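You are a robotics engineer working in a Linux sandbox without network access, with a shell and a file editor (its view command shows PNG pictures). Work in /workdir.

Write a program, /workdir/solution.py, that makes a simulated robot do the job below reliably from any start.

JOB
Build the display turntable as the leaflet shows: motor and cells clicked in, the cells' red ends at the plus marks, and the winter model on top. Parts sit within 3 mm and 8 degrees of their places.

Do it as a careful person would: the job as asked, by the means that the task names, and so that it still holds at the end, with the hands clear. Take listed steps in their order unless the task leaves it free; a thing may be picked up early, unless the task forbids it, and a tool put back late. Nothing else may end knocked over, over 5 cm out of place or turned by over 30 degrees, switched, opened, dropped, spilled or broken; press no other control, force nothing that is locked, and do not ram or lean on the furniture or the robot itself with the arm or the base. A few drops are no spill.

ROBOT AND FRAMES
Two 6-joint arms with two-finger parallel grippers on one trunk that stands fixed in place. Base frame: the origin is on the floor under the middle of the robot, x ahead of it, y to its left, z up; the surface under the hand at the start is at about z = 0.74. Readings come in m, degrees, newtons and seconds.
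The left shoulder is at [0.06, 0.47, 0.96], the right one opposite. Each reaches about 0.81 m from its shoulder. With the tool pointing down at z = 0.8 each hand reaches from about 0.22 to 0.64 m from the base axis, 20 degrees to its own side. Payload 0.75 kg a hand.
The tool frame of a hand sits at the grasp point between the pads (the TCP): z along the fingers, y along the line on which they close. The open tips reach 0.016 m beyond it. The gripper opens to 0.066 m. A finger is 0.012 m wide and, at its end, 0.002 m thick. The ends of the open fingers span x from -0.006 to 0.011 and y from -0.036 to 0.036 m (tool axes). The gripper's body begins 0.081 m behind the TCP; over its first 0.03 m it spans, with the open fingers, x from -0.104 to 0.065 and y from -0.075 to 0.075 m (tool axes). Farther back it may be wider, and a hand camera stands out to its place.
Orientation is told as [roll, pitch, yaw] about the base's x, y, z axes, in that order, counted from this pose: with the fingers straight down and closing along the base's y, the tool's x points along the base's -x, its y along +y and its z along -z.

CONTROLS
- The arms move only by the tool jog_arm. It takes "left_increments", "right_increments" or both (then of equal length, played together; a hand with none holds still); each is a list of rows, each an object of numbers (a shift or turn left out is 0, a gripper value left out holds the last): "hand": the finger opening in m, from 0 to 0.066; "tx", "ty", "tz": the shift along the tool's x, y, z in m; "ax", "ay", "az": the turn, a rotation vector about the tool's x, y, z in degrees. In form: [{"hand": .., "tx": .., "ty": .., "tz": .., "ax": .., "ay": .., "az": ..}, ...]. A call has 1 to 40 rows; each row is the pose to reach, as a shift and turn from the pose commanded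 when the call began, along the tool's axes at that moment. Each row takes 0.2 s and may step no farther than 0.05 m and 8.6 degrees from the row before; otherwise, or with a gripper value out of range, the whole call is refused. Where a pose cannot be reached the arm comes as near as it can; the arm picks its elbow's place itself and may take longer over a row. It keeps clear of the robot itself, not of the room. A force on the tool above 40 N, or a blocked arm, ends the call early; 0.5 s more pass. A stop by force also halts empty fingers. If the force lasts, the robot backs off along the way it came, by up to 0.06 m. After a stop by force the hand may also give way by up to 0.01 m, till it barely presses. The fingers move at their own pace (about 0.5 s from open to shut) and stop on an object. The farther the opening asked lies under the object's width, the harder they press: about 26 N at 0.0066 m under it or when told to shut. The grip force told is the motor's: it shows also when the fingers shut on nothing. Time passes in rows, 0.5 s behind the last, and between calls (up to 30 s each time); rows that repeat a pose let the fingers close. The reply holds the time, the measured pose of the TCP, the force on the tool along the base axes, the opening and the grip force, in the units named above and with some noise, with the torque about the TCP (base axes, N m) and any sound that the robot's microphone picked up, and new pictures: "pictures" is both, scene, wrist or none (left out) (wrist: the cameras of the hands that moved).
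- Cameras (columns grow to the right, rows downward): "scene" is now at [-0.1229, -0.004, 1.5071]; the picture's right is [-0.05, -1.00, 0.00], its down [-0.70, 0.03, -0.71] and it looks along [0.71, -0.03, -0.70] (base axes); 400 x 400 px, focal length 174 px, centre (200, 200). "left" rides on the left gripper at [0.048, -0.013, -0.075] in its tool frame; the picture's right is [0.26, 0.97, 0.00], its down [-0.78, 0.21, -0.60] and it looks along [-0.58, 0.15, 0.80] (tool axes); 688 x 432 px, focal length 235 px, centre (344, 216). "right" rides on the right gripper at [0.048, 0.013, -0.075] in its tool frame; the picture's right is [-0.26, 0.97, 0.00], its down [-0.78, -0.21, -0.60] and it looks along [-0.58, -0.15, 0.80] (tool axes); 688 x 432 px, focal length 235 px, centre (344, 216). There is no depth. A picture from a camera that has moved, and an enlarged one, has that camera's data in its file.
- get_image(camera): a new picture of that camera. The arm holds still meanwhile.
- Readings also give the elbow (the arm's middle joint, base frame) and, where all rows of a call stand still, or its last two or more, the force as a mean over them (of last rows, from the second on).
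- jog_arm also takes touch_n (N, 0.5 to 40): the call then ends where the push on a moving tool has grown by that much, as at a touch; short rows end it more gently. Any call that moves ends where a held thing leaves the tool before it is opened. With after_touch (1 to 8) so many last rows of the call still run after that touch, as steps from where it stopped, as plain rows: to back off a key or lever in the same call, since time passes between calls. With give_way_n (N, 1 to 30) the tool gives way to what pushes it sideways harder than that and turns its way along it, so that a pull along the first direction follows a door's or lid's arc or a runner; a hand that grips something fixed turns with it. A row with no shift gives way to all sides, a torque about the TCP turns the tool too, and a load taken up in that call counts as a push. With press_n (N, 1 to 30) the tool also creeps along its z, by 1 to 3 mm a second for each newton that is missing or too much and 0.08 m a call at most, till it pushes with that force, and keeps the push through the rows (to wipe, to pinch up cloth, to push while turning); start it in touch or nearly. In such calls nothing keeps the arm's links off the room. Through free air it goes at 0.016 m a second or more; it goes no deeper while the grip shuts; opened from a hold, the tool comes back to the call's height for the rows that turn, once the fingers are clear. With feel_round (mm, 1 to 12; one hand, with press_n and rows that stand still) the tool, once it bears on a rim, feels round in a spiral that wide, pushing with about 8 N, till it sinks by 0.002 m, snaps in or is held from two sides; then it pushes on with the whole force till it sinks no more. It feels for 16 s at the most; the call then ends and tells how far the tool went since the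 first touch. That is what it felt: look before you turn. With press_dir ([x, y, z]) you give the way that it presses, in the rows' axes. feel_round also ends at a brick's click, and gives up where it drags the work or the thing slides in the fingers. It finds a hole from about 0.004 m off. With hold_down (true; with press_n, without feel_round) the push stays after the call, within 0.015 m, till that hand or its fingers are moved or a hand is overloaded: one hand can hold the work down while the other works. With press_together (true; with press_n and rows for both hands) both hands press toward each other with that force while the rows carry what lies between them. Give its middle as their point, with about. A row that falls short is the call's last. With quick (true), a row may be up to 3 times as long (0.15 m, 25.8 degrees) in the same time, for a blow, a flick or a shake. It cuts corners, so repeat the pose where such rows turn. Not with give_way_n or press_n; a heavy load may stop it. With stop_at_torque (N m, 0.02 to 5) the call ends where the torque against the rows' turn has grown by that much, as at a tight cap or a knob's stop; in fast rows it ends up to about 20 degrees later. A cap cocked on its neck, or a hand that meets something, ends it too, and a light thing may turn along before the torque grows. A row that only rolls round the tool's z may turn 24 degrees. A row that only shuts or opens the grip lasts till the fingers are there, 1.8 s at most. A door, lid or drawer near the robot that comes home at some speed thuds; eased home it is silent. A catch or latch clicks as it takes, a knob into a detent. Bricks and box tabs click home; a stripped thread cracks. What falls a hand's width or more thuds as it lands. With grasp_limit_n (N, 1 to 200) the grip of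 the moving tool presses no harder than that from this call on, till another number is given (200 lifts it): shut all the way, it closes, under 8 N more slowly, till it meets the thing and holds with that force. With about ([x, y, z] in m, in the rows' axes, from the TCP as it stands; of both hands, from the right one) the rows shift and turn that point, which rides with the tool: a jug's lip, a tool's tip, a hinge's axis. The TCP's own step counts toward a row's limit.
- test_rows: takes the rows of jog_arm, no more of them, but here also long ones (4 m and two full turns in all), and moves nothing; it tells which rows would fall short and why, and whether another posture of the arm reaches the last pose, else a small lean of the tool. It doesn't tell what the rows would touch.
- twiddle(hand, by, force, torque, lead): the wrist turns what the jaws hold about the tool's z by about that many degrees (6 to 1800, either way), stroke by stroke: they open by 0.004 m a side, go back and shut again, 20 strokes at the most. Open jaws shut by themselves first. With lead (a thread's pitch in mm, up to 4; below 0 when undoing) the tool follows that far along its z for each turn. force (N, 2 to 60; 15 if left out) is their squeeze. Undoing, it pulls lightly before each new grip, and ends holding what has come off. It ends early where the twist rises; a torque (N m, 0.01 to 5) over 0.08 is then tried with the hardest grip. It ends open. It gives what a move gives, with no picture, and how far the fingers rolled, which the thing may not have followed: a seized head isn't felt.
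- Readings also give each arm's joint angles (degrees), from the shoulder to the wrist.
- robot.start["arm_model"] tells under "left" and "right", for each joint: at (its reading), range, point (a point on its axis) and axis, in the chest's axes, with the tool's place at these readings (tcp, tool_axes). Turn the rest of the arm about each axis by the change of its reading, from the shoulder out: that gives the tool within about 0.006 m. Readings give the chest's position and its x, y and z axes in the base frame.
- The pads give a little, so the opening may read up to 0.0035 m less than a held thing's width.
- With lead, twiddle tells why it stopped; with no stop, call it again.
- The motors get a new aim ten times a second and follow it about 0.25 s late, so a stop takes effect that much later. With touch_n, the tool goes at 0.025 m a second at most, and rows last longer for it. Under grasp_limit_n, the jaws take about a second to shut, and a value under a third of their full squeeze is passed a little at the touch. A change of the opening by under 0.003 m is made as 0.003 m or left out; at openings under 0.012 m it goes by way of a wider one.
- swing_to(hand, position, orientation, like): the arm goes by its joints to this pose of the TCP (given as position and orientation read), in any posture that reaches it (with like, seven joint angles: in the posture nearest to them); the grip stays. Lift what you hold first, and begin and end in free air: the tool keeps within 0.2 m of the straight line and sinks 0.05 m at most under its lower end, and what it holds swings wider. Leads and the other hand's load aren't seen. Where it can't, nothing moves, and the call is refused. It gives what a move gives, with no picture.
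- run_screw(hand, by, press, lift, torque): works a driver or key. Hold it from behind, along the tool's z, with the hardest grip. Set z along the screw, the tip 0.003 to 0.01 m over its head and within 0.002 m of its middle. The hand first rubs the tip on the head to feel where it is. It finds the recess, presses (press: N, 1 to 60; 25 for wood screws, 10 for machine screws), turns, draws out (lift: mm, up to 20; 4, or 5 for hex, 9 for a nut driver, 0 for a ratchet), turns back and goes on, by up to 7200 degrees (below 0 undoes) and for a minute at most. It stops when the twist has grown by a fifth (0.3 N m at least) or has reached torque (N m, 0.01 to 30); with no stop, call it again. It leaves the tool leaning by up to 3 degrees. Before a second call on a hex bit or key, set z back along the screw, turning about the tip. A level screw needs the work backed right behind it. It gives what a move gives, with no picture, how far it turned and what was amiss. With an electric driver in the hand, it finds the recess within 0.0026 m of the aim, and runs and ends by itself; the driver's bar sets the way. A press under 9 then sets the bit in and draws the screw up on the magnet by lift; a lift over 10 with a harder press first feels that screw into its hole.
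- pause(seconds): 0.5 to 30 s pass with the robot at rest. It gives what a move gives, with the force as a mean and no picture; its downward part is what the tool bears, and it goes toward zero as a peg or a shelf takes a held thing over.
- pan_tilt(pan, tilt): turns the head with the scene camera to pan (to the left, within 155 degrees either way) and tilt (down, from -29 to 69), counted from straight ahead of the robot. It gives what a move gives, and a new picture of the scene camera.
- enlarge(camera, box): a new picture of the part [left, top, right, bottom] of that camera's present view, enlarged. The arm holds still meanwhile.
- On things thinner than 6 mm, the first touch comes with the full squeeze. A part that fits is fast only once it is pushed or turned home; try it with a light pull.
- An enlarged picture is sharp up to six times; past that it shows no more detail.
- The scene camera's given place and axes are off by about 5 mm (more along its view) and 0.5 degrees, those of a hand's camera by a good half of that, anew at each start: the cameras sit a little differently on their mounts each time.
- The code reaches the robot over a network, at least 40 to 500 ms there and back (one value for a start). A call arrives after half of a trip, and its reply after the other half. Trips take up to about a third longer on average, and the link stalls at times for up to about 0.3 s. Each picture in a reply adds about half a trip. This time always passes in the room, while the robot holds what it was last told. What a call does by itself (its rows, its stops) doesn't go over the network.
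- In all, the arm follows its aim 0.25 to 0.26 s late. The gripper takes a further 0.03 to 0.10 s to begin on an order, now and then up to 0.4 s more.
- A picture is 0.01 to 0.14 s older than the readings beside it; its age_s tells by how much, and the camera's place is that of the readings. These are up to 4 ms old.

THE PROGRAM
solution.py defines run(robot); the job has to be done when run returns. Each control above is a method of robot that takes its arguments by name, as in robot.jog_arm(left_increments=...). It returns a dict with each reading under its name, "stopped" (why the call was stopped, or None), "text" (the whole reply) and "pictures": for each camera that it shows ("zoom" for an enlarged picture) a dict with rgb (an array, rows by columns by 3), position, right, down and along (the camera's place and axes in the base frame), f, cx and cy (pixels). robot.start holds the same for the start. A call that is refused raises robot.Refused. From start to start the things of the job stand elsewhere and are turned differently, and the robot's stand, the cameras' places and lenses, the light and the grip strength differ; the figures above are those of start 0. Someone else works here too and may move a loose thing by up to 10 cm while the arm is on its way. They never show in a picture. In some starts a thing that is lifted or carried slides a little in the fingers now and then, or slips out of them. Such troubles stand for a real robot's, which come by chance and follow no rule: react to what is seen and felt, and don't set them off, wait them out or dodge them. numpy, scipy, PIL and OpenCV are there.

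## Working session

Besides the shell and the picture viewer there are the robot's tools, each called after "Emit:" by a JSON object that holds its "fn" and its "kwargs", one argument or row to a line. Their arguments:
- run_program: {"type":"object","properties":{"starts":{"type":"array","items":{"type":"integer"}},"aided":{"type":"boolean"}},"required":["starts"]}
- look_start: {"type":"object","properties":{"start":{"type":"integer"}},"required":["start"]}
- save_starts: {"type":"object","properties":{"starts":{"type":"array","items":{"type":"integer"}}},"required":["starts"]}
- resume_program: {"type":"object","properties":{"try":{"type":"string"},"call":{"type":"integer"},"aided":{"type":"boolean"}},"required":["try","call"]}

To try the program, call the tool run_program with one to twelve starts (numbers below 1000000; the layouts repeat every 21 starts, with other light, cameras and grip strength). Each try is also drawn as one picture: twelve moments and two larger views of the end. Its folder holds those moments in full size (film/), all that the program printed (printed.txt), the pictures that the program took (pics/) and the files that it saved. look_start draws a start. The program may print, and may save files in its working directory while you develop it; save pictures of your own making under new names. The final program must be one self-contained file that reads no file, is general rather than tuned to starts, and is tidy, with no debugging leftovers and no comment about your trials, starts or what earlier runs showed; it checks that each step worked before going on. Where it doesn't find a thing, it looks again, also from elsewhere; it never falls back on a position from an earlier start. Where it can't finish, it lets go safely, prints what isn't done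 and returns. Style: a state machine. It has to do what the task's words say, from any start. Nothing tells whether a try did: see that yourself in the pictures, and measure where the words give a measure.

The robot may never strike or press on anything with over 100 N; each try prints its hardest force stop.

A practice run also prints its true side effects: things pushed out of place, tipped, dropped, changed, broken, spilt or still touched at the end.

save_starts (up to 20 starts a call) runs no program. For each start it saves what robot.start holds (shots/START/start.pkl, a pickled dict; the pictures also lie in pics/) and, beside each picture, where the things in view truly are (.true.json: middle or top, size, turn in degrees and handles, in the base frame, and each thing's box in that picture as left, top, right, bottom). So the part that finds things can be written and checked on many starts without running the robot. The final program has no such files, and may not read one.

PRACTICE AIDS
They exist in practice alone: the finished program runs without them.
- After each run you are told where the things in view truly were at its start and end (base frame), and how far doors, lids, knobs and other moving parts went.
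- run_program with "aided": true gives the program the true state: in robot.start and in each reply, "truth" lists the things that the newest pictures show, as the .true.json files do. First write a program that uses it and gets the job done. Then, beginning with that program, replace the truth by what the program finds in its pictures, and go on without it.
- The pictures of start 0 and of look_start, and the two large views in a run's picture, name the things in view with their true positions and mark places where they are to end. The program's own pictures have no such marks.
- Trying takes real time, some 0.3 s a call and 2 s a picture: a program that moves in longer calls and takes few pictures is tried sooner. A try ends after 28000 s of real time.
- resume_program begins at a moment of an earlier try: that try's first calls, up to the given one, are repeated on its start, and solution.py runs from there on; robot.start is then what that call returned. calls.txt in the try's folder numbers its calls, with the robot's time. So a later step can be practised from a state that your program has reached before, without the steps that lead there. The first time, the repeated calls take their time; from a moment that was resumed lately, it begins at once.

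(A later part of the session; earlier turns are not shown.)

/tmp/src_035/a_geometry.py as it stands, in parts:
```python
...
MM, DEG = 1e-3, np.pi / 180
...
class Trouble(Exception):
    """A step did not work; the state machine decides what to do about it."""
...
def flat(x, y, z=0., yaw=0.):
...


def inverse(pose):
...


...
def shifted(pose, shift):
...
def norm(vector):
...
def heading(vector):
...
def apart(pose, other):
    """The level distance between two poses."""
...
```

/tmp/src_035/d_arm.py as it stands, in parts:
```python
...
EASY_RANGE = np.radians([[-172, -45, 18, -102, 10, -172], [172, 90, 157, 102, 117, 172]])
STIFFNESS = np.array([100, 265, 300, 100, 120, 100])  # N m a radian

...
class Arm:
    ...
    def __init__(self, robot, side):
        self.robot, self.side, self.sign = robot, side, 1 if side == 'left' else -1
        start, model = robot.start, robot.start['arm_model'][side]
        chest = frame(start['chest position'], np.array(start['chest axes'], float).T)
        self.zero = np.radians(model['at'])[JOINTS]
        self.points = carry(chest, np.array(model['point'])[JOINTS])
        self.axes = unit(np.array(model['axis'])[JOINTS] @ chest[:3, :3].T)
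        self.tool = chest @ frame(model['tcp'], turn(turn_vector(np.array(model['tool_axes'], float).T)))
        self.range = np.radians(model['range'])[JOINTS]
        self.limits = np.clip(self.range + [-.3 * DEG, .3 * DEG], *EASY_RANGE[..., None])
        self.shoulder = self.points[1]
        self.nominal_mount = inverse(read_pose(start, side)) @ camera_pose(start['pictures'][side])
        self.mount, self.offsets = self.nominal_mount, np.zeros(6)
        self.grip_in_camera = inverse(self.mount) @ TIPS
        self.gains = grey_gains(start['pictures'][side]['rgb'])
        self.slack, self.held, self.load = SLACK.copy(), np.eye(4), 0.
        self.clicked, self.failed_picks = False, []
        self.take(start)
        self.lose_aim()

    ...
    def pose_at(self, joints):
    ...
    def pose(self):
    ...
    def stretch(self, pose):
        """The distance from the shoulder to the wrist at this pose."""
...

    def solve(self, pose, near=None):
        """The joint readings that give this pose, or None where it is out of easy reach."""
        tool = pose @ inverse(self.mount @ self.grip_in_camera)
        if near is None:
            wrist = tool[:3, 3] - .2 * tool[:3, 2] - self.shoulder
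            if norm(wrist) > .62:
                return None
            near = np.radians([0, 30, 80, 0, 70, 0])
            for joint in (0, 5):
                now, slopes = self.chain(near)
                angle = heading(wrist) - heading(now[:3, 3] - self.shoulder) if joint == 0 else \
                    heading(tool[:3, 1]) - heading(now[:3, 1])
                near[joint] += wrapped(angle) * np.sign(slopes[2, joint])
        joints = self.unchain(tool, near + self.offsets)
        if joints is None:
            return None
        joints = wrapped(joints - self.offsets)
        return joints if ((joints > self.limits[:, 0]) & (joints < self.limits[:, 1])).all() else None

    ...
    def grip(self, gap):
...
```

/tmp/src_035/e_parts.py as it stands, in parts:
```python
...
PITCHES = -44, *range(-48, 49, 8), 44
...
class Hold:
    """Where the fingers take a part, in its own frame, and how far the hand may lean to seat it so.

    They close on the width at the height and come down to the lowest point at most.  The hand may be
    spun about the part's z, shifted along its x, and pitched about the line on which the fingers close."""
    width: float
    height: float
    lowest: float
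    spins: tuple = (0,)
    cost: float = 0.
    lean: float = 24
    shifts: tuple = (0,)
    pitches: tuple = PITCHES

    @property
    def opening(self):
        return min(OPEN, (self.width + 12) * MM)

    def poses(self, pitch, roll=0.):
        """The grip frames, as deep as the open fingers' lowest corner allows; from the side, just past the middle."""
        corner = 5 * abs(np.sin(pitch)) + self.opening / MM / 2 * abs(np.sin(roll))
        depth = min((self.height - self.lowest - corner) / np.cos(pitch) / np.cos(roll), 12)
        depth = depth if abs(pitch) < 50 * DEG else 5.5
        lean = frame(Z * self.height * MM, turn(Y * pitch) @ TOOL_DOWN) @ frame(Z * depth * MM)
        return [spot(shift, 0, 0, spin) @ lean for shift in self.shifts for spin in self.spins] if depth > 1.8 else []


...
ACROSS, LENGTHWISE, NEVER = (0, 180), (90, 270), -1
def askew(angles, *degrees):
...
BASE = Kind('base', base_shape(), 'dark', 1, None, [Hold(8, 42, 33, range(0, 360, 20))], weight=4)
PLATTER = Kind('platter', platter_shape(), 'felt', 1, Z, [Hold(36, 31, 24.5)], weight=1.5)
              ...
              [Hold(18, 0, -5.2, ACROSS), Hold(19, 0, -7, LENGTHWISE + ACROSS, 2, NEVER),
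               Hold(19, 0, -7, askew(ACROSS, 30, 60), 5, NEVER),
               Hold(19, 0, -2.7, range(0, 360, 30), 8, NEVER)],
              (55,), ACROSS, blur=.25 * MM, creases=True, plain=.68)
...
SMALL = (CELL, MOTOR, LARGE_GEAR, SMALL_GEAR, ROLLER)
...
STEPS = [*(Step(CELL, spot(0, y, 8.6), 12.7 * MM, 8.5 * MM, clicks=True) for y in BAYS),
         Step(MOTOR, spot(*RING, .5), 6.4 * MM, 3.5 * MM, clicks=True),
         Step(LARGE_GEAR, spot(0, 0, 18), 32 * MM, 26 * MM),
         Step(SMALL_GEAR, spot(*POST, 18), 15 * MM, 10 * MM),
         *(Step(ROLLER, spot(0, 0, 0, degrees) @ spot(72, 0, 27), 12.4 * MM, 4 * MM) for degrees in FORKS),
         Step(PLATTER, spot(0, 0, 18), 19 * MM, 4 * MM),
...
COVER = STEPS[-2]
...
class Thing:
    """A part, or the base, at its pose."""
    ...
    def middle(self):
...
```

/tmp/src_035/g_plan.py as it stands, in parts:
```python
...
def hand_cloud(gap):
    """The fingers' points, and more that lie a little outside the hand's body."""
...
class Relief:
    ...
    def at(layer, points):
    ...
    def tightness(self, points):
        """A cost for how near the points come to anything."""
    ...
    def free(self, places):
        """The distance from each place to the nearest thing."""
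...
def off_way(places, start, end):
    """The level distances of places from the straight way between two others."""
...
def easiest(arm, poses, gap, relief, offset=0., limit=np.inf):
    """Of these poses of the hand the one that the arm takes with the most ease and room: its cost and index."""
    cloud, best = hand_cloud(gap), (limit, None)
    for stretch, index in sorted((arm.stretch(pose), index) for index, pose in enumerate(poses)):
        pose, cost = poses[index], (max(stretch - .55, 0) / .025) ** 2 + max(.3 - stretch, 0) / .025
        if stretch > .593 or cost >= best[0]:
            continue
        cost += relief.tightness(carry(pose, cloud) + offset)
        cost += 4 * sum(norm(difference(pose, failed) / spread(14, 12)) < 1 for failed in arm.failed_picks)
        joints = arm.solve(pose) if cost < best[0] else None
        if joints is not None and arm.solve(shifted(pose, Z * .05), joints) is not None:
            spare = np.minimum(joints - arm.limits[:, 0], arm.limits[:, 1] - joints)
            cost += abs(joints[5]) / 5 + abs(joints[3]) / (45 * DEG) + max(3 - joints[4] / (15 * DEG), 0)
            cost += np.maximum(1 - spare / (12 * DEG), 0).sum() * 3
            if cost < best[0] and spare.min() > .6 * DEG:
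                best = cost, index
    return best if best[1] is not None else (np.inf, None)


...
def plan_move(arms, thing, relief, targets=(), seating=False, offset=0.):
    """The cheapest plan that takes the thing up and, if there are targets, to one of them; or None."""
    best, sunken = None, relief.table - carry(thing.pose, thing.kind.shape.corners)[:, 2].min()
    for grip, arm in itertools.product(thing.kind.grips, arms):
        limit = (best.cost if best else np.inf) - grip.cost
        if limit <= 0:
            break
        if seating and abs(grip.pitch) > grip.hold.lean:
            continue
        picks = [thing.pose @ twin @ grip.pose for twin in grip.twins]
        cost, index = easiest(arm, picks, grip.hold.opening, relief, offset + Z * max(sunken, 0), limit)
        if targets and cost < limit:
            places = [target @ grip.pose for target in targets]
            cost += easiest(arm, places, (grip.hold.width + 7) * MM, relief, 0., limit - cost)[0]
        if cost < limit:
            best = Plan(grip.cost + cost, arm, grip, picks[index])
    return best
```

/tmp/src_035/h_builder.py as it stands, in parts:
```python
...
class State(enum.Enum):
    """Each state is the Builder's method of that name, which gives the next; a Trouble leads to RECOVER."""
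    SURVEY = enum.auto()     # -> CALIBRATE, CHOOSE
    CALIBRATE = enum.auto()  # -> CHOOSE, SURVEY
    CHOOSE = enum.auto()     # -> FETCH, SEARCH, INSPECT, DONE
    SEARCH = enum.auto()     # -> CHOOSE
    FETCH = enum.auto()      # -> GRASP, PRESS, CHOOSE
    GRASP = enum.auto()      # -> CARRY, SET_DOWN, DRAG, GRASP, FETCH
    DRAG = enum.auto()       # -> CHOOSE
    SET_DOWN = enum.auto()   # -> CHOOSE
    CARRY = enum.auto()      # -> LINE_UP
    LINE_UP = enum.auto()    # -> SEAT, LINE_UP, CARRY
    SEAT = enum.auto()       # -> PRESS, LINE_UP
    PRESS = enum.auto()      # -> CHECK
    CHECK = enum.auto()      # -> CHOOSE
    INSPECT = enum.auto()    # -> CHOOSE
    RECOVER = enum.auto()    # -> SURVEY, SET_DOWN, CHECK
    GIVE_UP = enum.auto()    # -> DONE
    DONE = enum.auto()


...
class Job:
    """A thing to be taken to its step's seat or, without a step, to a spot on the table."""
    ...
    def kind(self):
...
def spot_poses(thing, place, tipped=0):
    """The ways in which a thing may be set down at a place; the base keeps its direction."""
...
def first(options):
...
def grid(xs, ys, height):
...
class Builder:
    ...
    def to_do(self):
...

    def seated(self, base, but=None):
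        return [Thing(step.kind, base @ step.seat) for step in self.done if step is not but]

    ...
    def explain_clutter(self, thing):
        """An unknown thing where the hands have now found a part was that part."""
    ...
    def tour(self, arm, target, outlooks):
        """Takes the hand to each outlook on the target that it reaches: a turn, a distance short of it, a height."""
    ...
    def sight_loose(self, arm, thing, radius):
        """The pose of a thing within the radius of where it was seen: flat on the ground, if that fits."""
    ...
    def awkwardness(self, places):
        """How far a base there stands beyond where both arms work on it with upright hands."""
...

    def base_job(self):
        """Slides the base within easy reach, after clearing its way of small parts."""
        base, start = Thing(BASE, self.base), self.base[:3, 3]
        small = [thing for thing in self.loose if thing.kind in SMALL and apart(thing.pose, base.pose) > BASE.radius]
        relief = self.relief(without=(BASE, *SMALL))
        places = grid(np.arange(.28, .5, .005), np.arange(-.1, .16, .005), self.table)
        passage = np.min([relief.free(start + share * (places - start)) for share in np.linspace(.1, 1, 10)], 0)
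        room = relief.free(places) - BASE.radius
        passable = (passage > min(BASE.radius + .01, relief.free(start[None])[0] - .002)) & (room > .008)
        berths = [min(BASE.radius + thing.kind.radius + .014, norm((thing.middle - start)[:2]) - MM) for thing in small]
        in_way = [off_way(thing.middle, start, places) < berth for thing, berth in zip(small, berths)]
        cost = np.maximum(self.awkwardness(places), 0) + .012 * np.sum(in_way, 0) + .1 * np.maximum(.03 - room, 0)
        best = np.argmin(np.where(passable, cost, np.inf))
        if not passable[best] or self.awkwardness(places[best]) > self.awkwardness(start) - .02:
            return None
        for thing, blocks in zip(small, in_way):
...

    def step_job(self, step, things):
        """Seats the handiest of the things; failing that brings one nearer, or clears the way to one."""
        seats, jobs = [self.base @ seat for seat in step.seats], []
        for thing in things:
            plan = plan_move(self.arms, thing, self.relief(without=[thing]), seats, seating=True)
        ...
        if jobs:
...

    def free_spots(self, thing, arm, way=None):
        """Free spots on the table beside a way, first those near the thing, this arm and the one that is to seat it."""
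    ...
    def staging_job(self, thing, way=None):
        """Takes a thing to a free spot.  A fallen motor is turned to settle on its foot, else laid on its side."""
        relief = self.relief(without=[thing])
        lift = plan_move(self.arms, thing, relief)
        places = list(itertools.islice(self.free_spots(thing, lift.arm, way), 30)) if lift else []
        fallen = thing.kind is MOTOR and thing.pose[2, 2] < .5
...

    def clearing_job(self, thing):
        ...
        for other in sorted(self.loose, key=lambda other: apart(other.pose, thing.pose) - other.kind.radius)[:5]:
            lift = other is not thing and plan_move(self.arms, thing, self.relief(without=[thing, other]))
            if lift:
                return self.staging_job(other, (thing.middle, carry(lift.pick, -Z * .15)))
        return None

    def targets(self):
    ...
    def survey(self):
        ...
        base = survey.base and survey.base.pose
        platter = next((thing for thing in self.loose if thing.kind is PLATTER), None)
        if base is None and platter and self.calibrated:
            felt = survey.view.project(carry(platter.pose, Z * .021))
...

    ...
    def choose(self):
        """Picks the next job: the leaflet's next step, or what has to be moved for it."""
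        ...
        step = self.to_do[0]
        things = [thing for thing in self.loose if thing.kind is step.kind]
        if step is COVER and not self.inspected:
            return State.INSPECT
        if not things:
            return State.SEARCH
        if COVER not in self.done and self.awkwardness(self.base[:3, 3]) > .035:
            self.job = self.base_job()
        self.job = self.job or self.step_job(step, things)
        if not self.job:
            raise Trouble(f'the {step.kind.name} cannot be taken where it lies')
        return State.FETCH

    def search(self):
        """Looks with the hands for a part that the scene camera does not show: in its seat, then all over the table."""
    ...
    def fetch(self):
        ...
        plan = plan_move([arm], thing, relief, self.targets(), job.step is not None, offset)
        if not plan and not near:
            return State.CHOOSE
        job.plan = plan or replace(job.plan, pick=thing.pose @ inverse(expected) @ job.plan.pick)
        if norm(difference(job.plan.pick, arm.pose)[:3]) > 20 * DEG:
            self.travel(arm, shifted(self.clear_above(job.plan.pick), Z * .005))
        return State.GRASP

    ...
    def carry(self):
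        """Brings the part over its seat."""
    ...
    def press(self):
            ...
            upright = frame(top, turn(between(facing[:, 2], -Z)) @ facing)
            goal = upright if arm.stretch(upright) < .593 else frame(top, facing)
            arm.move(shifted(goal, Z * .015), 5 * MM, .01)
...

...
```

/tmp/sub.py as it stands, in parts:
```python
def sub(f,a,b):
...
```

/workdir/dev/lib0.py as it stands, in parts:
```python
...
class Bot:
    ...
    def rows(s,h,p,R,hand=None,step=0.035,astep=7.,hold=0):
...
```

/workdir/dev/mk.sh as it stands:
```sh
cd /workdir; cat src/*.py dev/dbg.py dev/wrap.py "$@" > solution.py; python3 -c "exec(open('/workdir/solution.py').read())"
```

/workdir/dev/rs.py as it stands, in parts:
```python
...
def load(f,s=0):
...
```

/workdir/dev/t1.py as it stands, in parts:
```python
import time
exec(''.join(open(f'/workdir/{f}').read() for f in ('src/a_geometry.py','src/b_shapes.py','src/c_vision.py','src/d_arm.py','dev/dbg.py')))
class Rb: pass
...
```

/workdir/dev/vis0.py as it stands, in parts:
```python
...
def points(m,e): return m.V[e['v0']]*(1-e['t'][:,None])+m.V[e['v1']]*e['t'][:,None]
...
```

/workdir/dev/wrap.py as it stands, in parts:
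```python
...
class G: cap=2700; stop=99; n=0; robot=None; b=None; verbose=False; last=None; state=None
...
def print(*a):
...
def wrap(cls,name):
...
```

```bash
cd /workdir; cp -r src /tmp/src_038; cat > /tmp/p1.py <<'E'
exec(open('/tmp/sub.py').read())
sub('src/e_parts.py', '''    spun about the part's z, shifted along its x, and pitched about the line on which the fingers close."""''',
'''    spun about the part's z, shifted along its x, and pitched about the line on which the fingers close.
    Taken as a ball, the part counts as lying level, however it is tilted."""''')
sub('src/e_parts.py', '''    pitches: tuple = PITCHES

''', '''    pitches: tuple = PITCHES
    as_ball: bool = False

''')
sub('src/e_parts.py', '''               Hold(19, 0, -7, askew(ACROSS, 30, 60), 5, NEVER),
               Hold(19, 0, -2.7, range(0, 360, 30), 8, NEVER)],''', '''               Hold(19, 0, -7, range(0, 360, 15), 5, NEVER, as_ball=True),
               Hold(19, 0, -2.7, range(0, 360, 30), 8, NEVER, as_ball=True)],''')
sub('src/g_plan.py', '''        picks = [thing.pose @ twin @ grip.pose for twin in grip.twins]
''', '''        pose = flat(*thing.middle, heading(thing.pose[:3, 0])) if grip.hold.as_ball else thing.pose
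        picks = [pose @ twin @ grip.pose for twin in grip.twins]
''')
sub('src/g_plan.py', '''        if stretch > .593 or cost >= best[0]:
            continue
        cost += relief.tightness(carry(pose, cloud) + offset)
''', '''        if stretch > arm.longest or cost >= best[0]:
            continue
        cost += relief.tightness(carry(pose, cloud) + offset) + max(stretch - EASY_STRETCH, 0) / .002
''')
sub('src/d_arm.py', '''STIFFNESS =''', '''EASY_STRETCH = .593
STIFFNESS =''')
sub('src/d_arm.py', '''        self.shoulder = self.points[1]
''', '''        self.shoulder, self.longest = self.points[1], EASY_STRETCH
''')
sub('src/d_arm.py', '''    def solve(self, pose, near=None):''', '''    def allow(self, straining):
        """Sets how far the arm may stretch: with ease or, as a last resort, till its elbow is nearly straight."""
        self.longest, self.limits[2, 0] = (.604, 7 * DEG) if straining else (EASY_STRETCH, EASY_RANGE[0, 2])

    def solve(self, pose, near=None):''')
s=open('src/h_builder.py').read()
a=s.index('    def base_job(self):'); b=s.index('    def step_job(self')
s=s[:a]+'''    def lift(self, thing, *ignored):
        """A plan that just takes the thing up, or None."""
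        return plan_move(self.arms, thing, self.relief(without=[thing, *ignored]))

    def base_job(self):
        """Slides the base towards easy reach, if it stands far off; failing that, off a part that may hold it up."""
        now = self.awkwardness(self.base[:3, 3])
        if COVER in self.done or now < .035:
            return None
        places = grid(np.arange(.28, .56, .005), np.arange(-.14, .18, .005), self.table)
        gains = now - np.maximum(self.awkwardness(places), 0)
        return self.sliding_job(places, gains * (gains > .02)) or first(map(self.backing_job, self.loose))

    def backing_job(self, thing):
        """Slides the base a little away from a thing beside it that cannot be taken."""
        beside = 0 < apart(thing.pose, self.base) - BASE.radius < thing.kind.radius + .03
        if COVER in self.done or not beside or self.lift(thing):
            return None
        places = grid(*self.base[:2, 3:] + np.arange(-.07, .07, .005), self.table)
        clear = norm((places - thing.middle)[:, :2]) > BASE.radius + thing.kind.radius + .035
        return self.sliding_job(places, (1 - self.awkwardness(places)) * clear)

    def sliding_job(self, places, gains):
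        """Slides the base to the place that gains most, after clearing its way of small parts."""
        base, start = Thing(BASE, self.base), self.base[:3, 3]
        small = [thing for thing in self.loose if thing.kind in SMALL and apart(thing.pose, base.pose) > BASE.radius]
        relief = self.relief(without=(BASE, *SMALL))
        passage = np.min([relief.free(start + share * (places - start)) for share in np.linspace(.1, 1, 10)], 0)
        room = relief.free(places) - BASE.radius
        passable = (passage > min(BASE.radius + .01, relief.free(start[None])[0] - .002)) & (room > .008)
        berths = [min(BASE.radius + thing.kind.radius + .014, norm((thing.middle - start)[:2]) - MM) for thing in small]
        in_way = {thing: off_way(thing.middle, start, places) < berth for thing, berth in zip(small, berths)}
        gains = gains * passable - .012 * sum(in_way.values()) - .1 * np.maximum(.03 - room, 0)
        while gains.max() > 0:
            best = gains.argmax()
            blocker = first(thing for thing in small if in_way[thing][best])
            if not blocker:
                plan = plan_move(self.arms, base, relief, spot_poses(base, places[best]))
                return plan and Job(base, plan, spot=places[best])
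            job = self.staging_job(blocker, (start, places[best]))
            if job:
                return job
            gains[in_way[blocker]] = 0
        return None

'''+s[b:]
open('src/h_builder.py','w').write(s)
sub('src/h_builder.py','''        relief = self.relief(without=[thing])
        lift = plan_move(self.arms, thing, relief)
''','''        relief, lift = self.relief(without=[thing]), self.lift(thing)
''')
sub('src/h_builder.py','''            lift = other is not thing and plan_move(self.arms, thing, self.relief(without=[thing, other]))
            if lift:
                return self.staging_job(other, (thing.middle, carry(lift.pick, -Z * .15)))
        return None
''','''            lift = other is not thing and self.lift(thing, other)
            if lift:
                return self.staging_job(other, (thing.middle, carry(lift.pick, -Z * .15)))
        return self.backing_job(thing)
''')
sub('src/h_builder.py','''    def step_job(self, step, things):
        """Seats the handiest of the things; failing that brings one nearer, or clears the way to one."""
        seats, jobs = [self.base @ seat for seat in step.seats], []
''','''    def step_job(self):
        """Seats the handiest thing for the next step; failing that brings one nearer, or clears the way to one."""
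        step, jobs = self.to_do[0], []
        things, seats = self.lying_about(step.kind), [self.base @ seat for seat in step.seats]
''')
sub('src/h_builder.py','''    def seated(self, base, but=None):''','''    def lying_about(self, kind):
        return [thing for thing in self.loose if thing.kind is kind]

    def seated(self, base, but=None):''')
sub('src/h_builder.py','''        things = [thing for thing in self.loose if thing.kind is step.kind]
        if step is COVER and not self.inspected:
            return State.INSPECT
        if not things:
            return State.SEARCH
        if COVER not in self.done and self.awkwardness(self.base[:3, 3]) > .035:
            self.job = self.base_job()
        self.job = self.job or self.step_job(step, things)
        if not self.job:
            raise Trouble(f'the {step.kind.name} cannot be taken where it lies')
        return State.FETCH
''','''        if step is COVER and not self.inspected:
            return State.INSPECT
        if not self.lying_about(step.kind):
            return State.SEARCH
        for make_job, straining in itertools.product((self.base_job, self.step_job), (False, True)):
            for arm in self.arms:
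                arm.allow(straining)
            self.job = make_job()
            if self.job:
                return State.FETCH
        raise Trouble(f'the {step.kind.name} cannot be taken where it lies')
''')
sub('src/h_builder.py','''        platter = next((thing for thing in self.loose if thing.kind is PLATTER), None)
''','''        platter = first(self.lying_about(PLATTER))
''')
sub('src/h_builder.py','''        if not plan and not near:
            return State.CHOOSE
        job.plan = plan or replace(job.plan, pick=thing.pose @ inverse(expected) @ job.plan.pick)
''','''        job.plan = plan or replace(job.plan, pick=thing.pose @ inverse(expected) @ job.plan.pick)
        if not plan and (not near or arm.solve(job.plan.pick) is None):
            return State.CHOOSE
''')
sub('src/h_builder.py','''arm.stretch(upright) < .593''','''arm.stretch(upright) < EASY_STRETCH''')
E
python3 /tmp/p1.py; cat > /tmp/q1.py <<'E'
exec(open('/workdir/dev/rs.py').read())
b=load('/workdir/runs/038_start618/state40.pkl')
def showjob(j): return j and (j.kind.name, j.thing.middle.round(3), j.arm.side, j.step and 'seat', j.spot, round(j.plan.cost,1), j.plan.grip.pitch, j.plan.grip.hold.width, j.plan.grip.hold.as_ball, round(j.arm.stretch(j.plan.pick),4))
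t0=time.time(); print(b.choose(), showjob(b.job), time.time()-t0)
r=b.loose[7]
for gone in ([],[BASE]):
  t0=time.time(); p=b.lift(r,*gone); print(p and (p.cost,p.arm.side,p.grip.pitch,p.grip.hold.as_ball),time.time()-t0)
print(showjob(b.backing_job(r)))
E
cat dev/sv.py; python3 /tmp/q1.py; grep -n "def dump" -A8 dev/wrap.py; cat runs/037_start617/printed.txt; sed -n 384,396p runs/037_start617/calls.txt | cut -c1-150
```

```text
exec(open('/workdir/dev/lv.py').read())
def scenelog(s):
    log=pickle.load(open(f'/workdir/runs/008_start{s}/log.pkl','rb'))
    whole=[r['pictures']['scene'] for n,k,r,c in log if n=='pan_tilt'][0]; tiles=[r['pictures']['zoom'] for n,k,r,c in log if n=='enlarge']
    T=[]
    for n,k,r,c in log:
        for t in r.get('truth',[]):
            if not any(u['name']==t['name'] and np.allclose(u['centre'],t['centre'],atol=2e-3) for u in T): T.append(t)
    return whole,tiles,T
class FakeScene:
    """Replays logged tiles: serves any box from the best logged tile."""
    def __init__(s,whole,tiles): s.whole,s.tiles,s.n=whole,tiles,0
    def pan_tilt(s,**k): return dict(pictures=dict(scene=s.whole))
    def enlarge(s,camera,box):
        s.n+=1; return dict(pictures=dict(zoom=s.tiles[min(s.n,len(s.tiles))-1]))
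NAMES={'green cell':CELL,'orange roller':ROLLER,'small motor':MOTOR,'small gear':SMALL_GEAR,'large gear':LARGE_GEAR,'turntable platter':PLATTER,'turntable base':BASE,'mounted winter model':MODEL}
def drawsurvey(sv):
    im=overlay(sv.view,[t.body for t in sv.things],g=1); c=sv.clutter(); 
    for lo,col in ((.005,(0,0,255)),(.02,(255,0,255))):
        m=(c>lo).astype(np.uint8); im[(cv2.dilate(m,np.ones((3,3)))-m)>0]=col
    return np.ascontiguousarray(np.rot90(im))
State.FETCH ('roller', array([0.54, 0.05, 0.75]), 'left', None, array([0.51, 0.19, 0.74]), np.float64(13.1), 24, 19, True, np.float64(0.5677)) 3.1119585037231445
(np.float64(12.339971824333759), 'left', 24, True) 1.1807701587677002
(np.float64(8.661843583880142), 'left', -24, True) 0.8004105091094971
None
89:def dump(s):
90-    arm=lambda a:{k:getattr(a,k) for k in ('mount','nominal_mount','offsets','grip_in_camera','gains','slack','aim','adrift','zero','points','axes','tool','limits','shoulder','joints','gap','force')}
91-    c=s.calibration
92-    pickle.dump(dict(arms=[arm(a) for a in s.arms],cal=(c.state,c.covariance,c.mounts),correction=s.correction,loose=[(KINDS.index(t.kind),t.pose) for t in s.loose],clutter=cv2.imencode('.png',(s.clutter*1e4).astype(np.uint16))[1],done=[STEPS.index(x) for x in s.done],clicked=[STEPS.index(x) for x in s.clicked],inspected=s.inspected),open('state%d.pkl'%len(G.robot.log),'wb'))
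93-def restore(s,d):
94-    for a,x in zip(s.arms,d['arms']): a.__dict__.update(x)
95-    c=s.calibration; c.state,c.covariance,c.mounts=d['cal']; s.correction=d['correction']; s.calibrated=True
96-    s.loose=[Thing(KINDS[k],p) for k,p in d['loose']]; s.clutter=cv2.imdecode(d['clutter'],-1).astype(np.float32)/1e4; s.done=[STEPS[i] for i in d['done']]; s.clicked=[STEPS[i] for i in d['clicked']]; s.inspected=d['inspected']
97-_run=run
fetch: a place is out of the left arm's reach
choose: the roller cannot be taken where it lies
choose: the roller cannot be taken where it lies
choose: the roller cannot be taken where it lies
choose: the roller cannot be taken where it lies
choose: the roller cannot be taken where it lies
choose: the roller cannot be taken where it lies
choose: the roller cannot be taken where it lies
choose: the roller cannot be taken where it lies
choose: the roller cannot be taken where it lies
choose: the roller cannot be taken where it lies
choose: the roller cannot be taken where it lies
choose: the roller cannot be taken where it lies
choose: the roller cannot be taken where it lies
choose: the roller cannot be taken where it lies
Not done: roller, platter, model
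384 565.5 s jog_arm
385 565.6 s enlarge
386 567.8 s pause
387 568.6 s jog_arm
388 569.5 s jog_arm
389 571.3 s jog_arm
390 572.1 s jog_arm
391 576.5 s jog_arm
392 577.6 s pan_tilt
393 577.8 s enlarge
394 578.1 s enlarge
395 578.4 s enlarge
396 578.7 s enlarge
```

```bash
cd /workdir; sed -n 81,140p dev/wrap.py; cat /tmp/cap.py; cat dev/drop.py; cat dev/s.sh; cat dev/ev.py
```

```text
@wrap(Survey,'clutter')
def _(o,s):
    c=o(s); G.n+=1; im=overlay(s.view,s.known,g=1)
    for lo,col in ((.005,(0,0,255)),(.02,(255,0,255))):
        m=(c>lo).astype(np.uint8); im[(cv2.dilate(m,np.ones((2,2)))-m)>0]=col
    n='%03d_%d_survey'%(G.n,len(G.robot.log)); cv2.imwrite('o%s.jpg'%n,np.rot90(im)[...,::-1]); v=s.view
    pickle.dump((cv2.imencode('.png',v.image.clip(0,255).astype(np.uint8))[1],v.f,v.centre,v.pose,[],[],0),open('v%s.pkl'%n,'wb')); return c
KINDS=list(NAMES.values())
def dump(s):
    arm=lambda a:{k:getattr(a,k) for k in ('mount','nominal_mount','offsets','grip_in_camera','gains','slack','aim','adrift','zero','points','axes','tool','limits','shoulder','joints','gap','force')}
    c=s.calibration
    pickle.dump(dict(arms=[arm(a) for a in s.arms],cal=(c.state,c.covariance,c.mounts),correction=s.correction,loose=[(KINDS.index(t.kind),t.pose) for t in s.loose],clutter=cv2.imencode('.png',(s.clutter*1e4).astype(np.uint16))[1],done=[STEPS.index(x) for x in s.done],clicked=[STEPS.index(x) for x in s.clicked],inspected=s.inspected),open('state%d.pkl'%len(G.robot.log),'wb'))
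def restore(s,d):
    for a,x in zip(s.arms,d['arms']): a.__dict__.update(x)
    c=s.calibration; c.state,c.covariance,c.mounts=d['cal']; s.correction=d['correction']; s.calibrated=True
    s.loose=[Thing(KINDS[k],p) for k,p in d['loose']]; s.clutter=cv2.imdecode(d['clutter'],-1).astype(np.float32)/1e4; s.done=[STEPS[i] for i in d['done']]; s.clicked=[STEPS[i] for i in d['clicked']]; s.inspected=d['inspected']
_run=run
def run(robot):
    G.robot=robot=Logged(robot); G.t0=time.time()
    if 'left' not in robot.start['pictures']:
        robot.start=dict(robot.start,pictures={c:robot.get_image(camera=c)['pictures'][c] for c in ('left','right','scene')})
    try: _run(robot)
    except Exception: _print(traceback.format_exc())
    finally: robot.save(); print('END done',len(G.b.done),'real %d'%(time.time()-G.t0))
G.cap=330

# ---- development only: lets parts fall at a random moment, to exercise the recovery
DROP=dict(p=.7, kinds=None, at=(0,24))
class D: rng=None; dropped=set(); at=None; job=None
@wrap(Arm,'command')
def _(o,s,aims,gap=None,**opt):
    b=G.b; j=b and b.job
    if D.rng is None: D.rng=np.random.default_rng(int(G.robot.start['pictures']['scene']['rgb'].astype(np.int64).sum()))
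    if j and j.gripped and j.arm is s and G.state in('carry','set_down') and j.kind is not BASE:
        if D.job is not j:
            D.job=j; key=len(b.done); D.at=None
            if key not in D.dropped and (DROP['kinds'] is None or j.kind.name in DROP['kinds']) and D.rng.random()<DROP['p']:
                D.at=D.rng.integers(*DROP["at"]); D.dropped.add(key)
        if D.at is not None:
            if D.at<len(aims):
                n=D.at+1; D.at=None; o(s,list(aims[:n]),gap,**opt); o(s,[s.aim]*2,min(OPEN,s.gap+.004)); o(s,[s.aim]*2,0.); s.lose_aim()
                print('DROP',j.kind.name,'at',s.pose[:3,3]*1e3); raise Trouble('test drop')
            D.at-=len(aims)
    return o(s,aims,gap,**opt)
@wrap(Survey,'take_stock')
def _(o,s,done):
    r=o(s,done); T={}
    for n,k,rep in G.robot.log[-12:]:
        for t in rep.get('truth') or []:
            if t['name'] in NAMES: T[t['name'],tuple(np.round(t['centre'],2))]=t
    odd=[t for t in T.values() if t['tilt']>4 and t['name']!='orange roller' and t['name']!='green cell']
    if odd: print('    TILTED',[(t['name'],t['centre'],t['tilt']) for t in odd])
    return r
python3 dev/sum.py "$@" | grep -v '^ *\[[0-9]* [a-z_]*: test drop\] *$' | cut -c1-170 | awk '{k=$0; sub(/^ *\[[0-9]+ /,"",k); sub(/ t=.*/,"",k); c[k]++; if($0 ~ /^0/){delete c}; if(c[k]<=2)print}'
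# last truth seen of each seat, relative to the base, from an aided log
import sys,glob,pickle,numpy as np
SEATS={'green cell':[(0,-30,757),(0,-60,757)],'small motor':[(-57.23,33.23,760)],'large gear':[(0,0,772)],'small gear':[(-33.23,33.23,772)],
'orange roller':[(72*np.cos(a),72*np.sin(a),775) for a in np.radians((90,210,330))],'turntable platter':[(0,0,784)],'mounted winter model':[(0,-15,813)]}
for d in sorted(glob.glob('/workdir/runs/%s*'%sys.argv[1])):
    log=pickle.load(open(d+'/log.pkl','rb')); last={}
    for i,(n,k,r) in enumerate(log):
        t=r.get('truth') or []
        b=[x for x in t if x['name']=='turntable base']
        if not b: continue
        b=b[0]; a=np.radians(b['yaw']); R=np.array([[np.cos(a),np.sin(a)],[-np.sin(a),np.cos(a)]])
        for x in t:
            for j,s in enumerate(SEATS.get(x['name'],[])):
                p=np.r_[R@(np.array(x['centre'])-b['centre'])[:2],x['centre'][2]]*1e3
                if np.linalg.norm(p-s)<15: last[x['name'],j]=(i,np.linalg.norm(p-s))
    print(d[-8:],len(last),'worst %.1f'%max(v[1] for v in last.values()),' '.join('%.1f'%v[1] for v in last.values()))
```

```bash
cd /workdir; cat > /tmp/h617.py <<'E'
G.cap=520
@wrap(Builder,'run')
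def _(o,s):
    s.done=list(STEPS[:7]); s.clicked=list(STEPS[:3]); o(s)
E
sh dev/mk.sh /tmp/h617.py
```

```text
(no output)
```

Emit:
{"fn": "resume_program", "kwargs": {
  "try": "037_start617",
  "call": 391,
  "aided": true
}}

```text
start 617: the program ran to its end; ended at 871 s after 153 calls; force stops 0; side effects: none; picture: runs/039_start617/film.png
truly, at the start (base frame, m): turntable base middle [0.545, -0.035, 0.768], turned -174.0 degrees; small gear middle [0.463, 0.206, 0.746], turned -141.0 degrees; large gear middle [0.63, 0.136, 0.746], turned 149.0 degrees; orange roller middle [0.733, 0.31, 0.749], turned -149.0 degrees; orange roller middle [0.529, 0.1, 0.749], turned 165.0 degrees; orange roller middle [0.657, 0.412, 0.749], turned 57.0 degrees; turntable platter middle [0.528, -0.269, 0.758], turned -16.0 degrees; mounted winter model middle [0.593, -0.45, 0.766], turned 76.0 degrees; small motor middle [0.472, 0.109, 0.752], turned 1.0 degrees; green cell middle [0.599, 0.431, 0.747], turned -131.0 degrees; green cell middle [0.396, 0.232, 0.747], turned -31.0 degrees; cell rest middle [0.546, 0.285, 0.745], turned -90.0 degrees
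truly, at the end (base frame, m): turntable base middle [0.335, 0.036, 0.768], turned 164.0 degrees; small gear middle [0.357, -0.006, 0.772], turned -170.0 degrees; large gear middle [0.334, 0.035, 0.772], turned -137.0 degrees; orange roller middle [0.315, -0.035, 0.775], turned 74.0 degrees; orange roller middle [0.405, 0.052, 0.775], turned 14.0 degrees; turntable platter middle [0.528, -0.269, 0.758], turned -16.0 degrees; mounted winter model middle [0.593, -0.45, 0.766], turned 76.0 degrees; small motor middle [0.38, -0.013, 0.76], turned -20.0 degrees; green cell middle [0.343, 0.063, 0.757], turned 164.0 degrees; green cell middle [0.351, 0.092, 0.757], turned 164.0 degrees; model tool chest middle [0.271, 0.69, 0.748], turned -80.0 degrees; turret shell middle [0.356, 0.708, 0.752], turned -84.0 degrees; cell rest middle [0.546, 0.285, 0.745], turned -90.0 degrees
```

```bash
cd /workdir; cat runs/039_start617/dev.txt | cut -c1-190
```

```text
   3 SURVEY t=576/1
  12     platter 1.00 model 0.90 roller 0.91
  12 CALIBRATE t=576/11
  21     base right 0.91 459 mm[-5.09 3.61 1.38] deg[1.3 -0.7 0.3] 
  23     base right 0.92 631 mm[-0.20 1.57 0.15] deg[0.1 -0.0 -0.0] 
  25     base right 0.92 590 mm[-0.26 -1.69 0.19] deg[-0.0 -0.1 0.0] 
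  27     base right 0.91 670 mm[-0.23 -0.04 0.07] deg[-0.2 -0.1 0.1] 
  29     base right 0.93 343 mm[0.50 -0.30 0.25] deg[0.1 0.0 0.1] 
  32     base left 0.88 468 mm[-1.57 -13.15 6.32] deg[-3.5 1.4 1.9] 
  34     base left 0.94 602 mm[0.32 1.50 -0.10] deg[-0.0 0.2 0.0] 
  36     base left 0.93 680 mm[-0.66 0.30 0.27] deg[0.1 -0.0 0.0] 
  38     base left 0.91 636 mm[0.02 0.05 -0.12] deg[-0.0 -0.1 0.1] 
  40     base left 0.92 406 mm[-0.16 -0.11 -0.16] deg[-0.2 0.0 -0.1] 
  40     [ 1.02  0.43  0.07 -3.3   1.75  0.75  0.22 -0.08  0.16 -0.03  1.32  0.68] table 740.1 [-11.83  -2.62   0.11]
  40 choose: the roller cannot be taken where it lies
  40 RECOVER t=655/77
  40 SURVEY t=655/77
  49     platter 1.00 model 0.91 roller 0.91
  49 choose: the roller cannot be taken where it lies
  49 RECOVER t=667/102
  49 SURVEY t=667/102
  57     platter 1.00 model 0.91 roller 0.89
  57 choose: the roller cannot be taken where it lies
  57 RECOVER t=667/128
  57 SURVEY t=667/128
  65     platter 1.00 model 0.91 roller 0.85
  65 choose: the roller cannot be taken where it lies
  65 RECOVER t=667/154
  65 SURVEY t=667/154
  73     platter 1.00 model 0.91 roller 0.85
  73 choose: the roller cannot be taken where it lies
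  73 RECOVER t=667/181
  73 SURVEY t=667/181
  81     platter 1.00 model 0.92 roller 0.90
  81 choose: the roller cannot be taken where it lies
  81 RECOVER t=667/208
  81 SURVEY t=667/208
  89     platter 1.00 model 0.92 roller 0.87
  89 choose: the roller cannot be taken where it lies
  89 RECOVER t=667/234
  89 SURVEY t=667/234
  97     platter 1.00 model 0.92 roller 0.89
  97 choose: the roller cannot be taken where it lies
  97 RECOVER t=667/257
  97 SURVEY t=667/257
 105     platter 1.00 model 0.92 roller 0.90
 105 choose: the roller cannot be taken where it lies
 105 RECOVER t=667/281
 105 SURVEY t=667/281
 113     platter 1.00 model 0.92 roller 0.88
 113 choose: the roller cannot be taken where it lies
 113 RECOVER t=667/304
 113 SURVEY t=667/304
 121     platter 1.00 model 0.92 roller 0.90
 121 choose: the roller cannot be taken where it lies
 121 RECOVER t=667/327
 121 SURVEY t=667/327
 129     platter 1.00 model 0.92 roller 0.88
 129 choose: the roller cannot be taken where it lies
 129 RECOVER t=667/348
 129 SURVEY t=667/348
 137     platter 1.00 model 0.92 roller 0.90
 137 choose: the roller cannot be taken where it lies
 137 RECOVER t=667/369
 137 SURVEY t=667/369
 145     platter 1.00 model 0.92 roller 0.88
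 145 choose: the roller cannot be taken where it lies
 145 RECOVER t=667/390
 145 SURVEY t=667/390
 153     platter 1.00 model 0.92 roller 0.91
 153 choose: the roller cannot be taken where it lies
 153 RECOVER t=667/412
 153 GIVE_UP t=667/412
 153 Not done: roller, platter, model
 153 END done 7 real 412
```

```bash
cd /workdir; grep -n "CORNER, EXTENT =\|^CORNER\|^EXTENT" src/*.py; cat > /tmp/q2.py <<'E'
exec(open('/workdir/dev/rs.py').read())
b=load('/workdir/runs/039_start617/state40.pkl')
for t in b.loose: print(t.kind.name, t.middle*1e3, t.pose[:3,0].round(2))
r=b.loose[-1]; arm=b.left; arm.allow(True); print(arm.shoulder, norm((r.middle-arm.shoulder)[:2]))
rel=b.relief(without=[r]); rows=[]
for g in r.kind.grips:
    pose = flat(*r.middle, heading(r.pose[:3, 0])) if g.hold.as_ball else r.pose
    for tw in g.twins:
        p=pose@tw@g.pose
        if arm.stretch(p)<.61:
            j=arm.solve(p); pts=carry(p,hand_cloud(g.hold.opening)); 
            rows.append('%.4f w%d low %.1f p%d room %.1f %s %s'%(arm.stretch(p),g.hold.width,g.hold.lowest,g.pitch,rel.room(pts,1)*1e3,None if j is None else np.degrees(j).round(1),pts[np.argmin(pts[:,2]-rel.at(rel.widened[1],pts))]*1e3))
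print('\n'.join(sorted(rows)[:25]))
E
python3 /tmp/q2.py
```

```text
src/f_survey.py:5:CORNER, EXTENT = np.array([.17, .60]), (690, 1240)  # The near left corner of the map, and its size in millimetres.
platter [ 520.71 -265.11  758.59] [ 1.   -0.   -0.01]
model [ 571.09 -440.9   765.62] [0.23 0.97 0.  ]
roller [775.27 303.37 749.15] [ 0.34 -0.94  0.  ]
[0.06 0.47 0.96] 0.7344216977258609
0.5752 w19 low -7.0 p-44 room -2.8 [ 14.   68.4  46.1 -21.4  13.9  23.2] [656.44 245.81 748.33]
0.5752 w19 low -7.0 p44 room -38.4 [  14.    67.7   49.   -25.2   11.9 -152.9] [628.31 253.24 712.7 ]
0.5777 w19 low -7.0 p-44 room -12.2 [ 10.2  68.8  44.6  25.9  16.1 -35.5] [669.53 313.61 738.92]
0.5777 w19 low -7.0 p44 room -37.6 [ 10.   68.1  47.5  29.4  14.2 140.7] [620.09 293.88 713.55]
0.5828 w19 low -7.0 p-48 room 2.0 [12.9 70.3 40.8 -4.6 18.9  9.1] [778.3  318.58 742.15]
0.5828 w19 low -7.0 p48 room -28.1 [  12.9   69.2   44.5   -5.8   16.4 -169.7] [645.42 346.15 723.01]
0.5838 w19 low -7.0 p-40 room -6.5 [ 14.   70.2  40.  -13.1  21.6  14.8] [670.32 285.38 744.57]
0.5838 w19 low -7.0 p40 room -29.0 [  13.9   69.    43.9  -15.    19.1 -163.1] [626.55 252.89 722.1 ]
0.5850 w19 low -7.0 p-44 room -2.6 None [678.81 259.19 737.55]
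0.5850 w19 low -7.0 p44 room -37.1 None [645.   235.24 714.04]
0.5860 w19 low -7.0 p-40 room -5.4 None [669.18 313.03 745.74]
0.5860 w19 low -7.0 p40 room -26.3 [ 10.3  69.4  42.4  18.3  21.  151.8] [626.42 311.03 724.85]
0.5869 w19 low -7.0 p-48 room 2.0 None [782.13 317.27 742.15]
0.5869 w19 low -7.0 p48 room -28.1 None [644.56 343.45 723.01]
0.5918 w19 low -7.0 p-44 room 2.0 None [777.81 318.66 742.15]
0.5918 w19 low -7.0 p44 room -18.6 None [643.94 346.42 732.52]
0.5920 w19 low -7.0 p-44 room -1.3 None [643.53 312.3  749.8 ]
0.5920 w19 low -7.0 p44 room -35.3 None [622.57 335.2  715.85]
0.5921 w19 low -7.0 p-48 room 2.0 None [774.26 318.84 742.15]
0.5921 w19 low -7.0 p48 room -28.1 None [635.51 349.45 723.01]
0.5927 w19 low -7.0 p-40 room 3.3 None [774.97 286.48 743.4 ]
0.5927 w19 low -7.0 p40 room -27.7 None [643.23 234.74 723.43]
0.5955 w19 low -7.0 p-44 room 2.0 None [781.68 317.48 742.15]
0.5955 w19 low -7.0 p44 room -18.6 None [643.2  344.09 732.52]
0.5991 w19 low -7.0 p-40 room 2.0 None [763.22 292.24 742.12]
```

View /workdir/runs/039_start617/o001_12_survey.jpg

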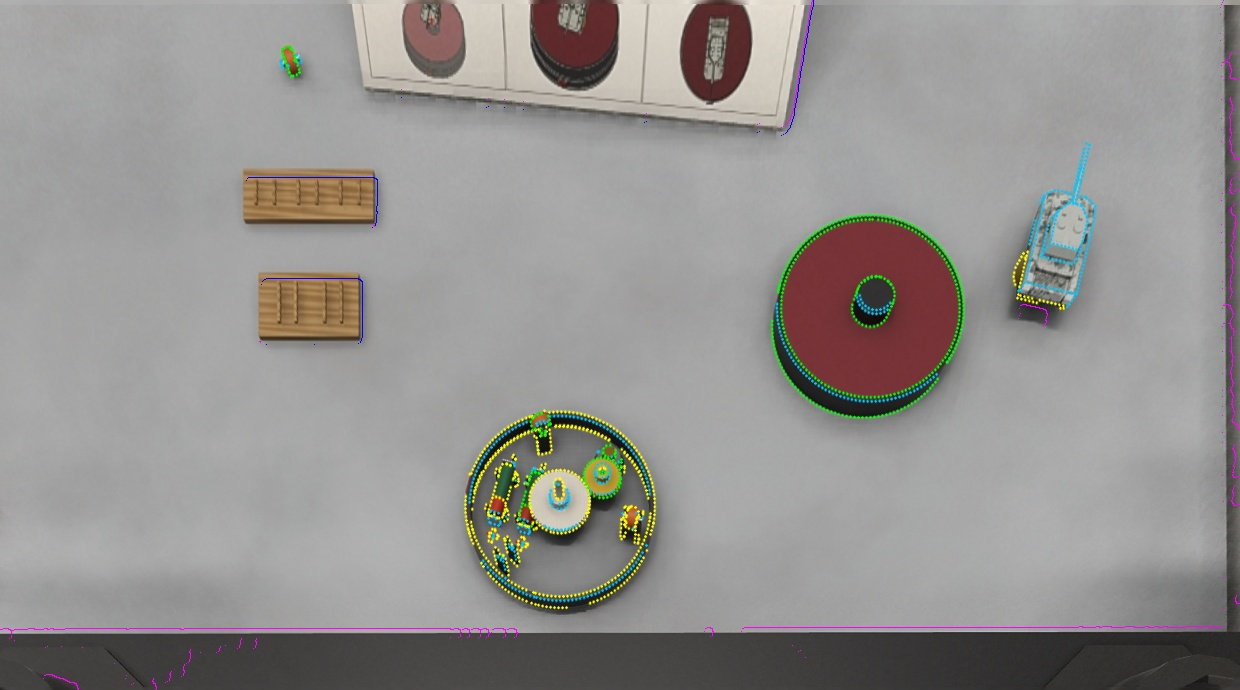

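```bash
cd /workdir; cat > /tmp/q2.py <<'E'
exec(open('/workdir/dev/rs.py').read())
b=load('/workdir/runs/039_start617/state40.pkl')
r=b.loose[-1]; arm=b.left; arm.allow(True)
print(np.degrees(arm.range))
for e in (2,7,11,14,18,22,26,30,35,40): print(e, '%.4f'%arm.stretch(arm.pose_at(np.radians([10,70,e,0,20,0]))),end=' | ')
print()
p=b.lift(r); print(p and (p.cost,p.grip.pitch,np.degrees(arm.solve(p.pick))))
rel=b.relief(without=[r])
for g in r.kind.grips:
    pose = flat(*r.middle, heading(r.pose[:3, 0])) if g.hold.as_ball else r.pose
    for tw in g.twins:
        p=pose@tw@g.pose
        if arm.stretch(p)<.604 and g.pitch<0:
            lim=arm.limits.copy(); arm.limits=np.radians([[-180,180]]*6); j=arm.solve(p); j2=None if j is None else arm.solve(shifted(p,Z*.05),j); arm.limits=lim
            pts=carry(p,hand_cloud(g.hold.opening))
            if rel.room(pts,1)>0: print('%.4f'%arm.stretch(p),g.pitch,g.hold.lowest,rel.tightness(pts),None if j is None else np.degrees(j).round(1),None if j2 is None else np.degrees(j2).round(1))
if b.lift(r):
  print([x.round(2) for x in itertools.islice(b.free_spots(r,arm),5)])
E
python3 /tmp/q2.py
```

```text
[[-175.  175.]
 [-104.   70.]
 [   2.  178.]
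 [-175.  175.]
 [-105.  126.]
 [-175.  175.]]
2 0.6023 | 7 0.6036 | 11 0.6039 | 14 0.6036 | 18 0.6025 | 22 0.6007 | 26 0.5982 | 30 0.5950 | 35 0.5899 | 40 0.5838 | 
None
0.6039 -32 -7 0 None None
0.6017 -40 -7 0 [12.7 80.2 16.4 -0.1 41.2  4.5] [12.7 73.  21.5  0.  43.4  4.3]
0.5955 -44 -7 5 [  9.2  75.   28.9  21.9  32.2 -27.3] [  9.2  68.7  31.9  20.5  35.3 -25.5]
0.5918 -44 -7 5 [12.8 73.1 32.9 -1.9 27.9  6.3] [12.8 67.  35.4 -1.4 31.5  5.8]
0.6003 -44 -7 1.5 [ 16.3  78.5  21.7 -20.8  38.2  34.4] [ 16.3  71.6  26.2 -19.7  40.5  32.9]
0.5991 -40 -7 1.5 [  7.5  77.   24.7  30.4  37.4 -50.3] [  7.5  70.4  28.4  28.9  40.1 -48.3]
0.5927 -40 -7 5 [ 17.2  74.1  32.4 -31.8  31.4  44.4] [ 17.2  67.7  35.6 -29.2  34.   41.2]
0.6037 -48 -7 0 None None
0.5869 -48 -7 5 [  9.   71.7  37.7  30.1  23.7 -35.6] [  9.   65.5  40.5  27.2  26.8 -32.4]
0.5828 -48 -7 5 [12.9 70.3 40.8 -4.6 18.9  9.1] [12.9 64.1 43.3 -3.5 22.5  7.9]
0.5921 -48 -7 1.5 [ 16.7  74.   33.1 -30.2  29.3  44.2] [ 16.7  67.5  36.4 -27.6  32.   41.1]
```

```bash
cd /workdir; cp /tmp/src_038/d_arm.py src/d_arm.py; cat > /tmp/p2.py <<'E'
exec(open('/tmp/sub.py').read())
sub('src/d_arm.py', '''STIFFNESS =''', '''EASY_STRETCH = .593
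STIFFNESS =''')
sub('src/g_plan.py', 'stretch > arm.longest', 'stretch > EASY_STRETCH')
sub('src/g_plan.py', ' + max(stretch - EASY_STRETCH, 0) / .002', '')
sub('src/h_builder.py','''        for make_job, straining in itertools.product((self.base_job, self.step_job), (False, True)):
            for arm in self.arms:
                arm.allow(straining)
            self.job = make_job()
            if self.job:
                return State.FETCH
        raise Trouble(f'the {step.kind.name} cannot be taken where it lies')
''','''        self.job = self.base_job() or self.step_job()
        return State.FETCH if self.job else State.EXAMINE

    def examine(self):
        """Looks from close by at parts for which no grip was found, since they may lie otherwise than it seemed."""
        kind = self.to_do[0].kind
        for thing in self.lying_about(kind):
            arm = min(self.arms, key=lambda arm: norm(thing.middle - arm.shoulder))
            for _ in self.tour(arm, thing.middle, [(0, .05, .09)]):
                thing.pose = self.sight_loose(arm, thing, .025)
                self.explain_clutter(thing)
        self.job = self.step_job()
        if not self.job:
            raise Trouble(f'the {kind.name} cannot be taken where it lies')
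        return State.FETCH
''')
sub('src/h_builder.py','''    CHOOSE = enum.auto()     # -> FETCH, SEARCH, INSPECT, DONE
''','''    CHOOSE = enum.auto()     # -> FETCH, EXAMINE, SEARCH, INSPECT, DONE
    EXAMINE = enum.auto()    # -> FETCH
''')
E
python3 /tmp/p2.py; diff -r /tmp/src_038 src | grep -c '^[<>]'; echo "G.cap=700" > /tmp/cap.py; sh dev/mk.sh /tmp/cap.py
```

```text
112
```

Emit:
{"fn": "resume_program", "kwargs": {
  "try": "037_start618",
  "call": 110,
  "aided": true
}}

```text
start 618: the program ran to its end; ended at 970 s after 436 calls; force stops 0; side effects: none; picture: runs/040_start618/film.png
truly, at the start (base frame, m): turntable base middle [0.574, -0.039, 0.768], turned -91.0 degrees; small gear middle [0.411, -0.062, 0.746], turned -25.0 degrees; large gear middle [0.658, 0.12, 0.746], turned -146.0 degrees; orange roller middle [0.543, 0.127, 0.749], turned 27.0 degrees; orange roller middle [0.478, 0.165, 0.749], turned -165.0 degrees; orange roller middle [0.443, 0.051, 0.749], turned 84.0 degrees; turntable platter middle [0.566, -0.266, 0.758], turned -168.0 degrees; mounted winter model middle [0.422, -0.463, 0.766], turned -26.0 degrees; small motor middle [0.332, 0.001, 0.752], turned 61.0 degrees; green cell middle [0.456, 0.211, 0.747], turned 5.0 degrees; green cell middle [0.336, 0.064, 0.747], turned -30.0 degrees; cell rest middle [0.496, 0.285, 0.745], turned -90.0 degrees
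truly, at the end (base frame, m): turntable base middle [0.331, 0.039, 0.768], turned -122.0 degrees; small gear middle [0.377, 0.049, 0.772], turned 9.0 degrees; large gear middle [0.332, 0.038, 0.772], turned -28.0 degrees; orange roller middle [0.393, -0.001, 0.775], turned 148.0 degrees; turntable platter middle [0.566, -0.266, 0.758], turned -168.0 degrees; mounted winter model middle [0.422, -0.463, 0.766], turned -26.0 degrees; small motor middle [0.39, 0.069, 0.76], turned -5.0 degrees; green cell middle [0.281, 0.07, 0.757], turned -123.0 degrees; model tool chest middle [0.221, 0.69, 0.748], turned -80.0 degrees; turret shell middle [0.306, 0.708, 0.752], turned -84.0 degrees; cell rest middle [0.496, 0.285, 0.745], turned -90.0 degrees; model gun middle [0.388, 0.787, 0.746], turned -87.0 degrees
```

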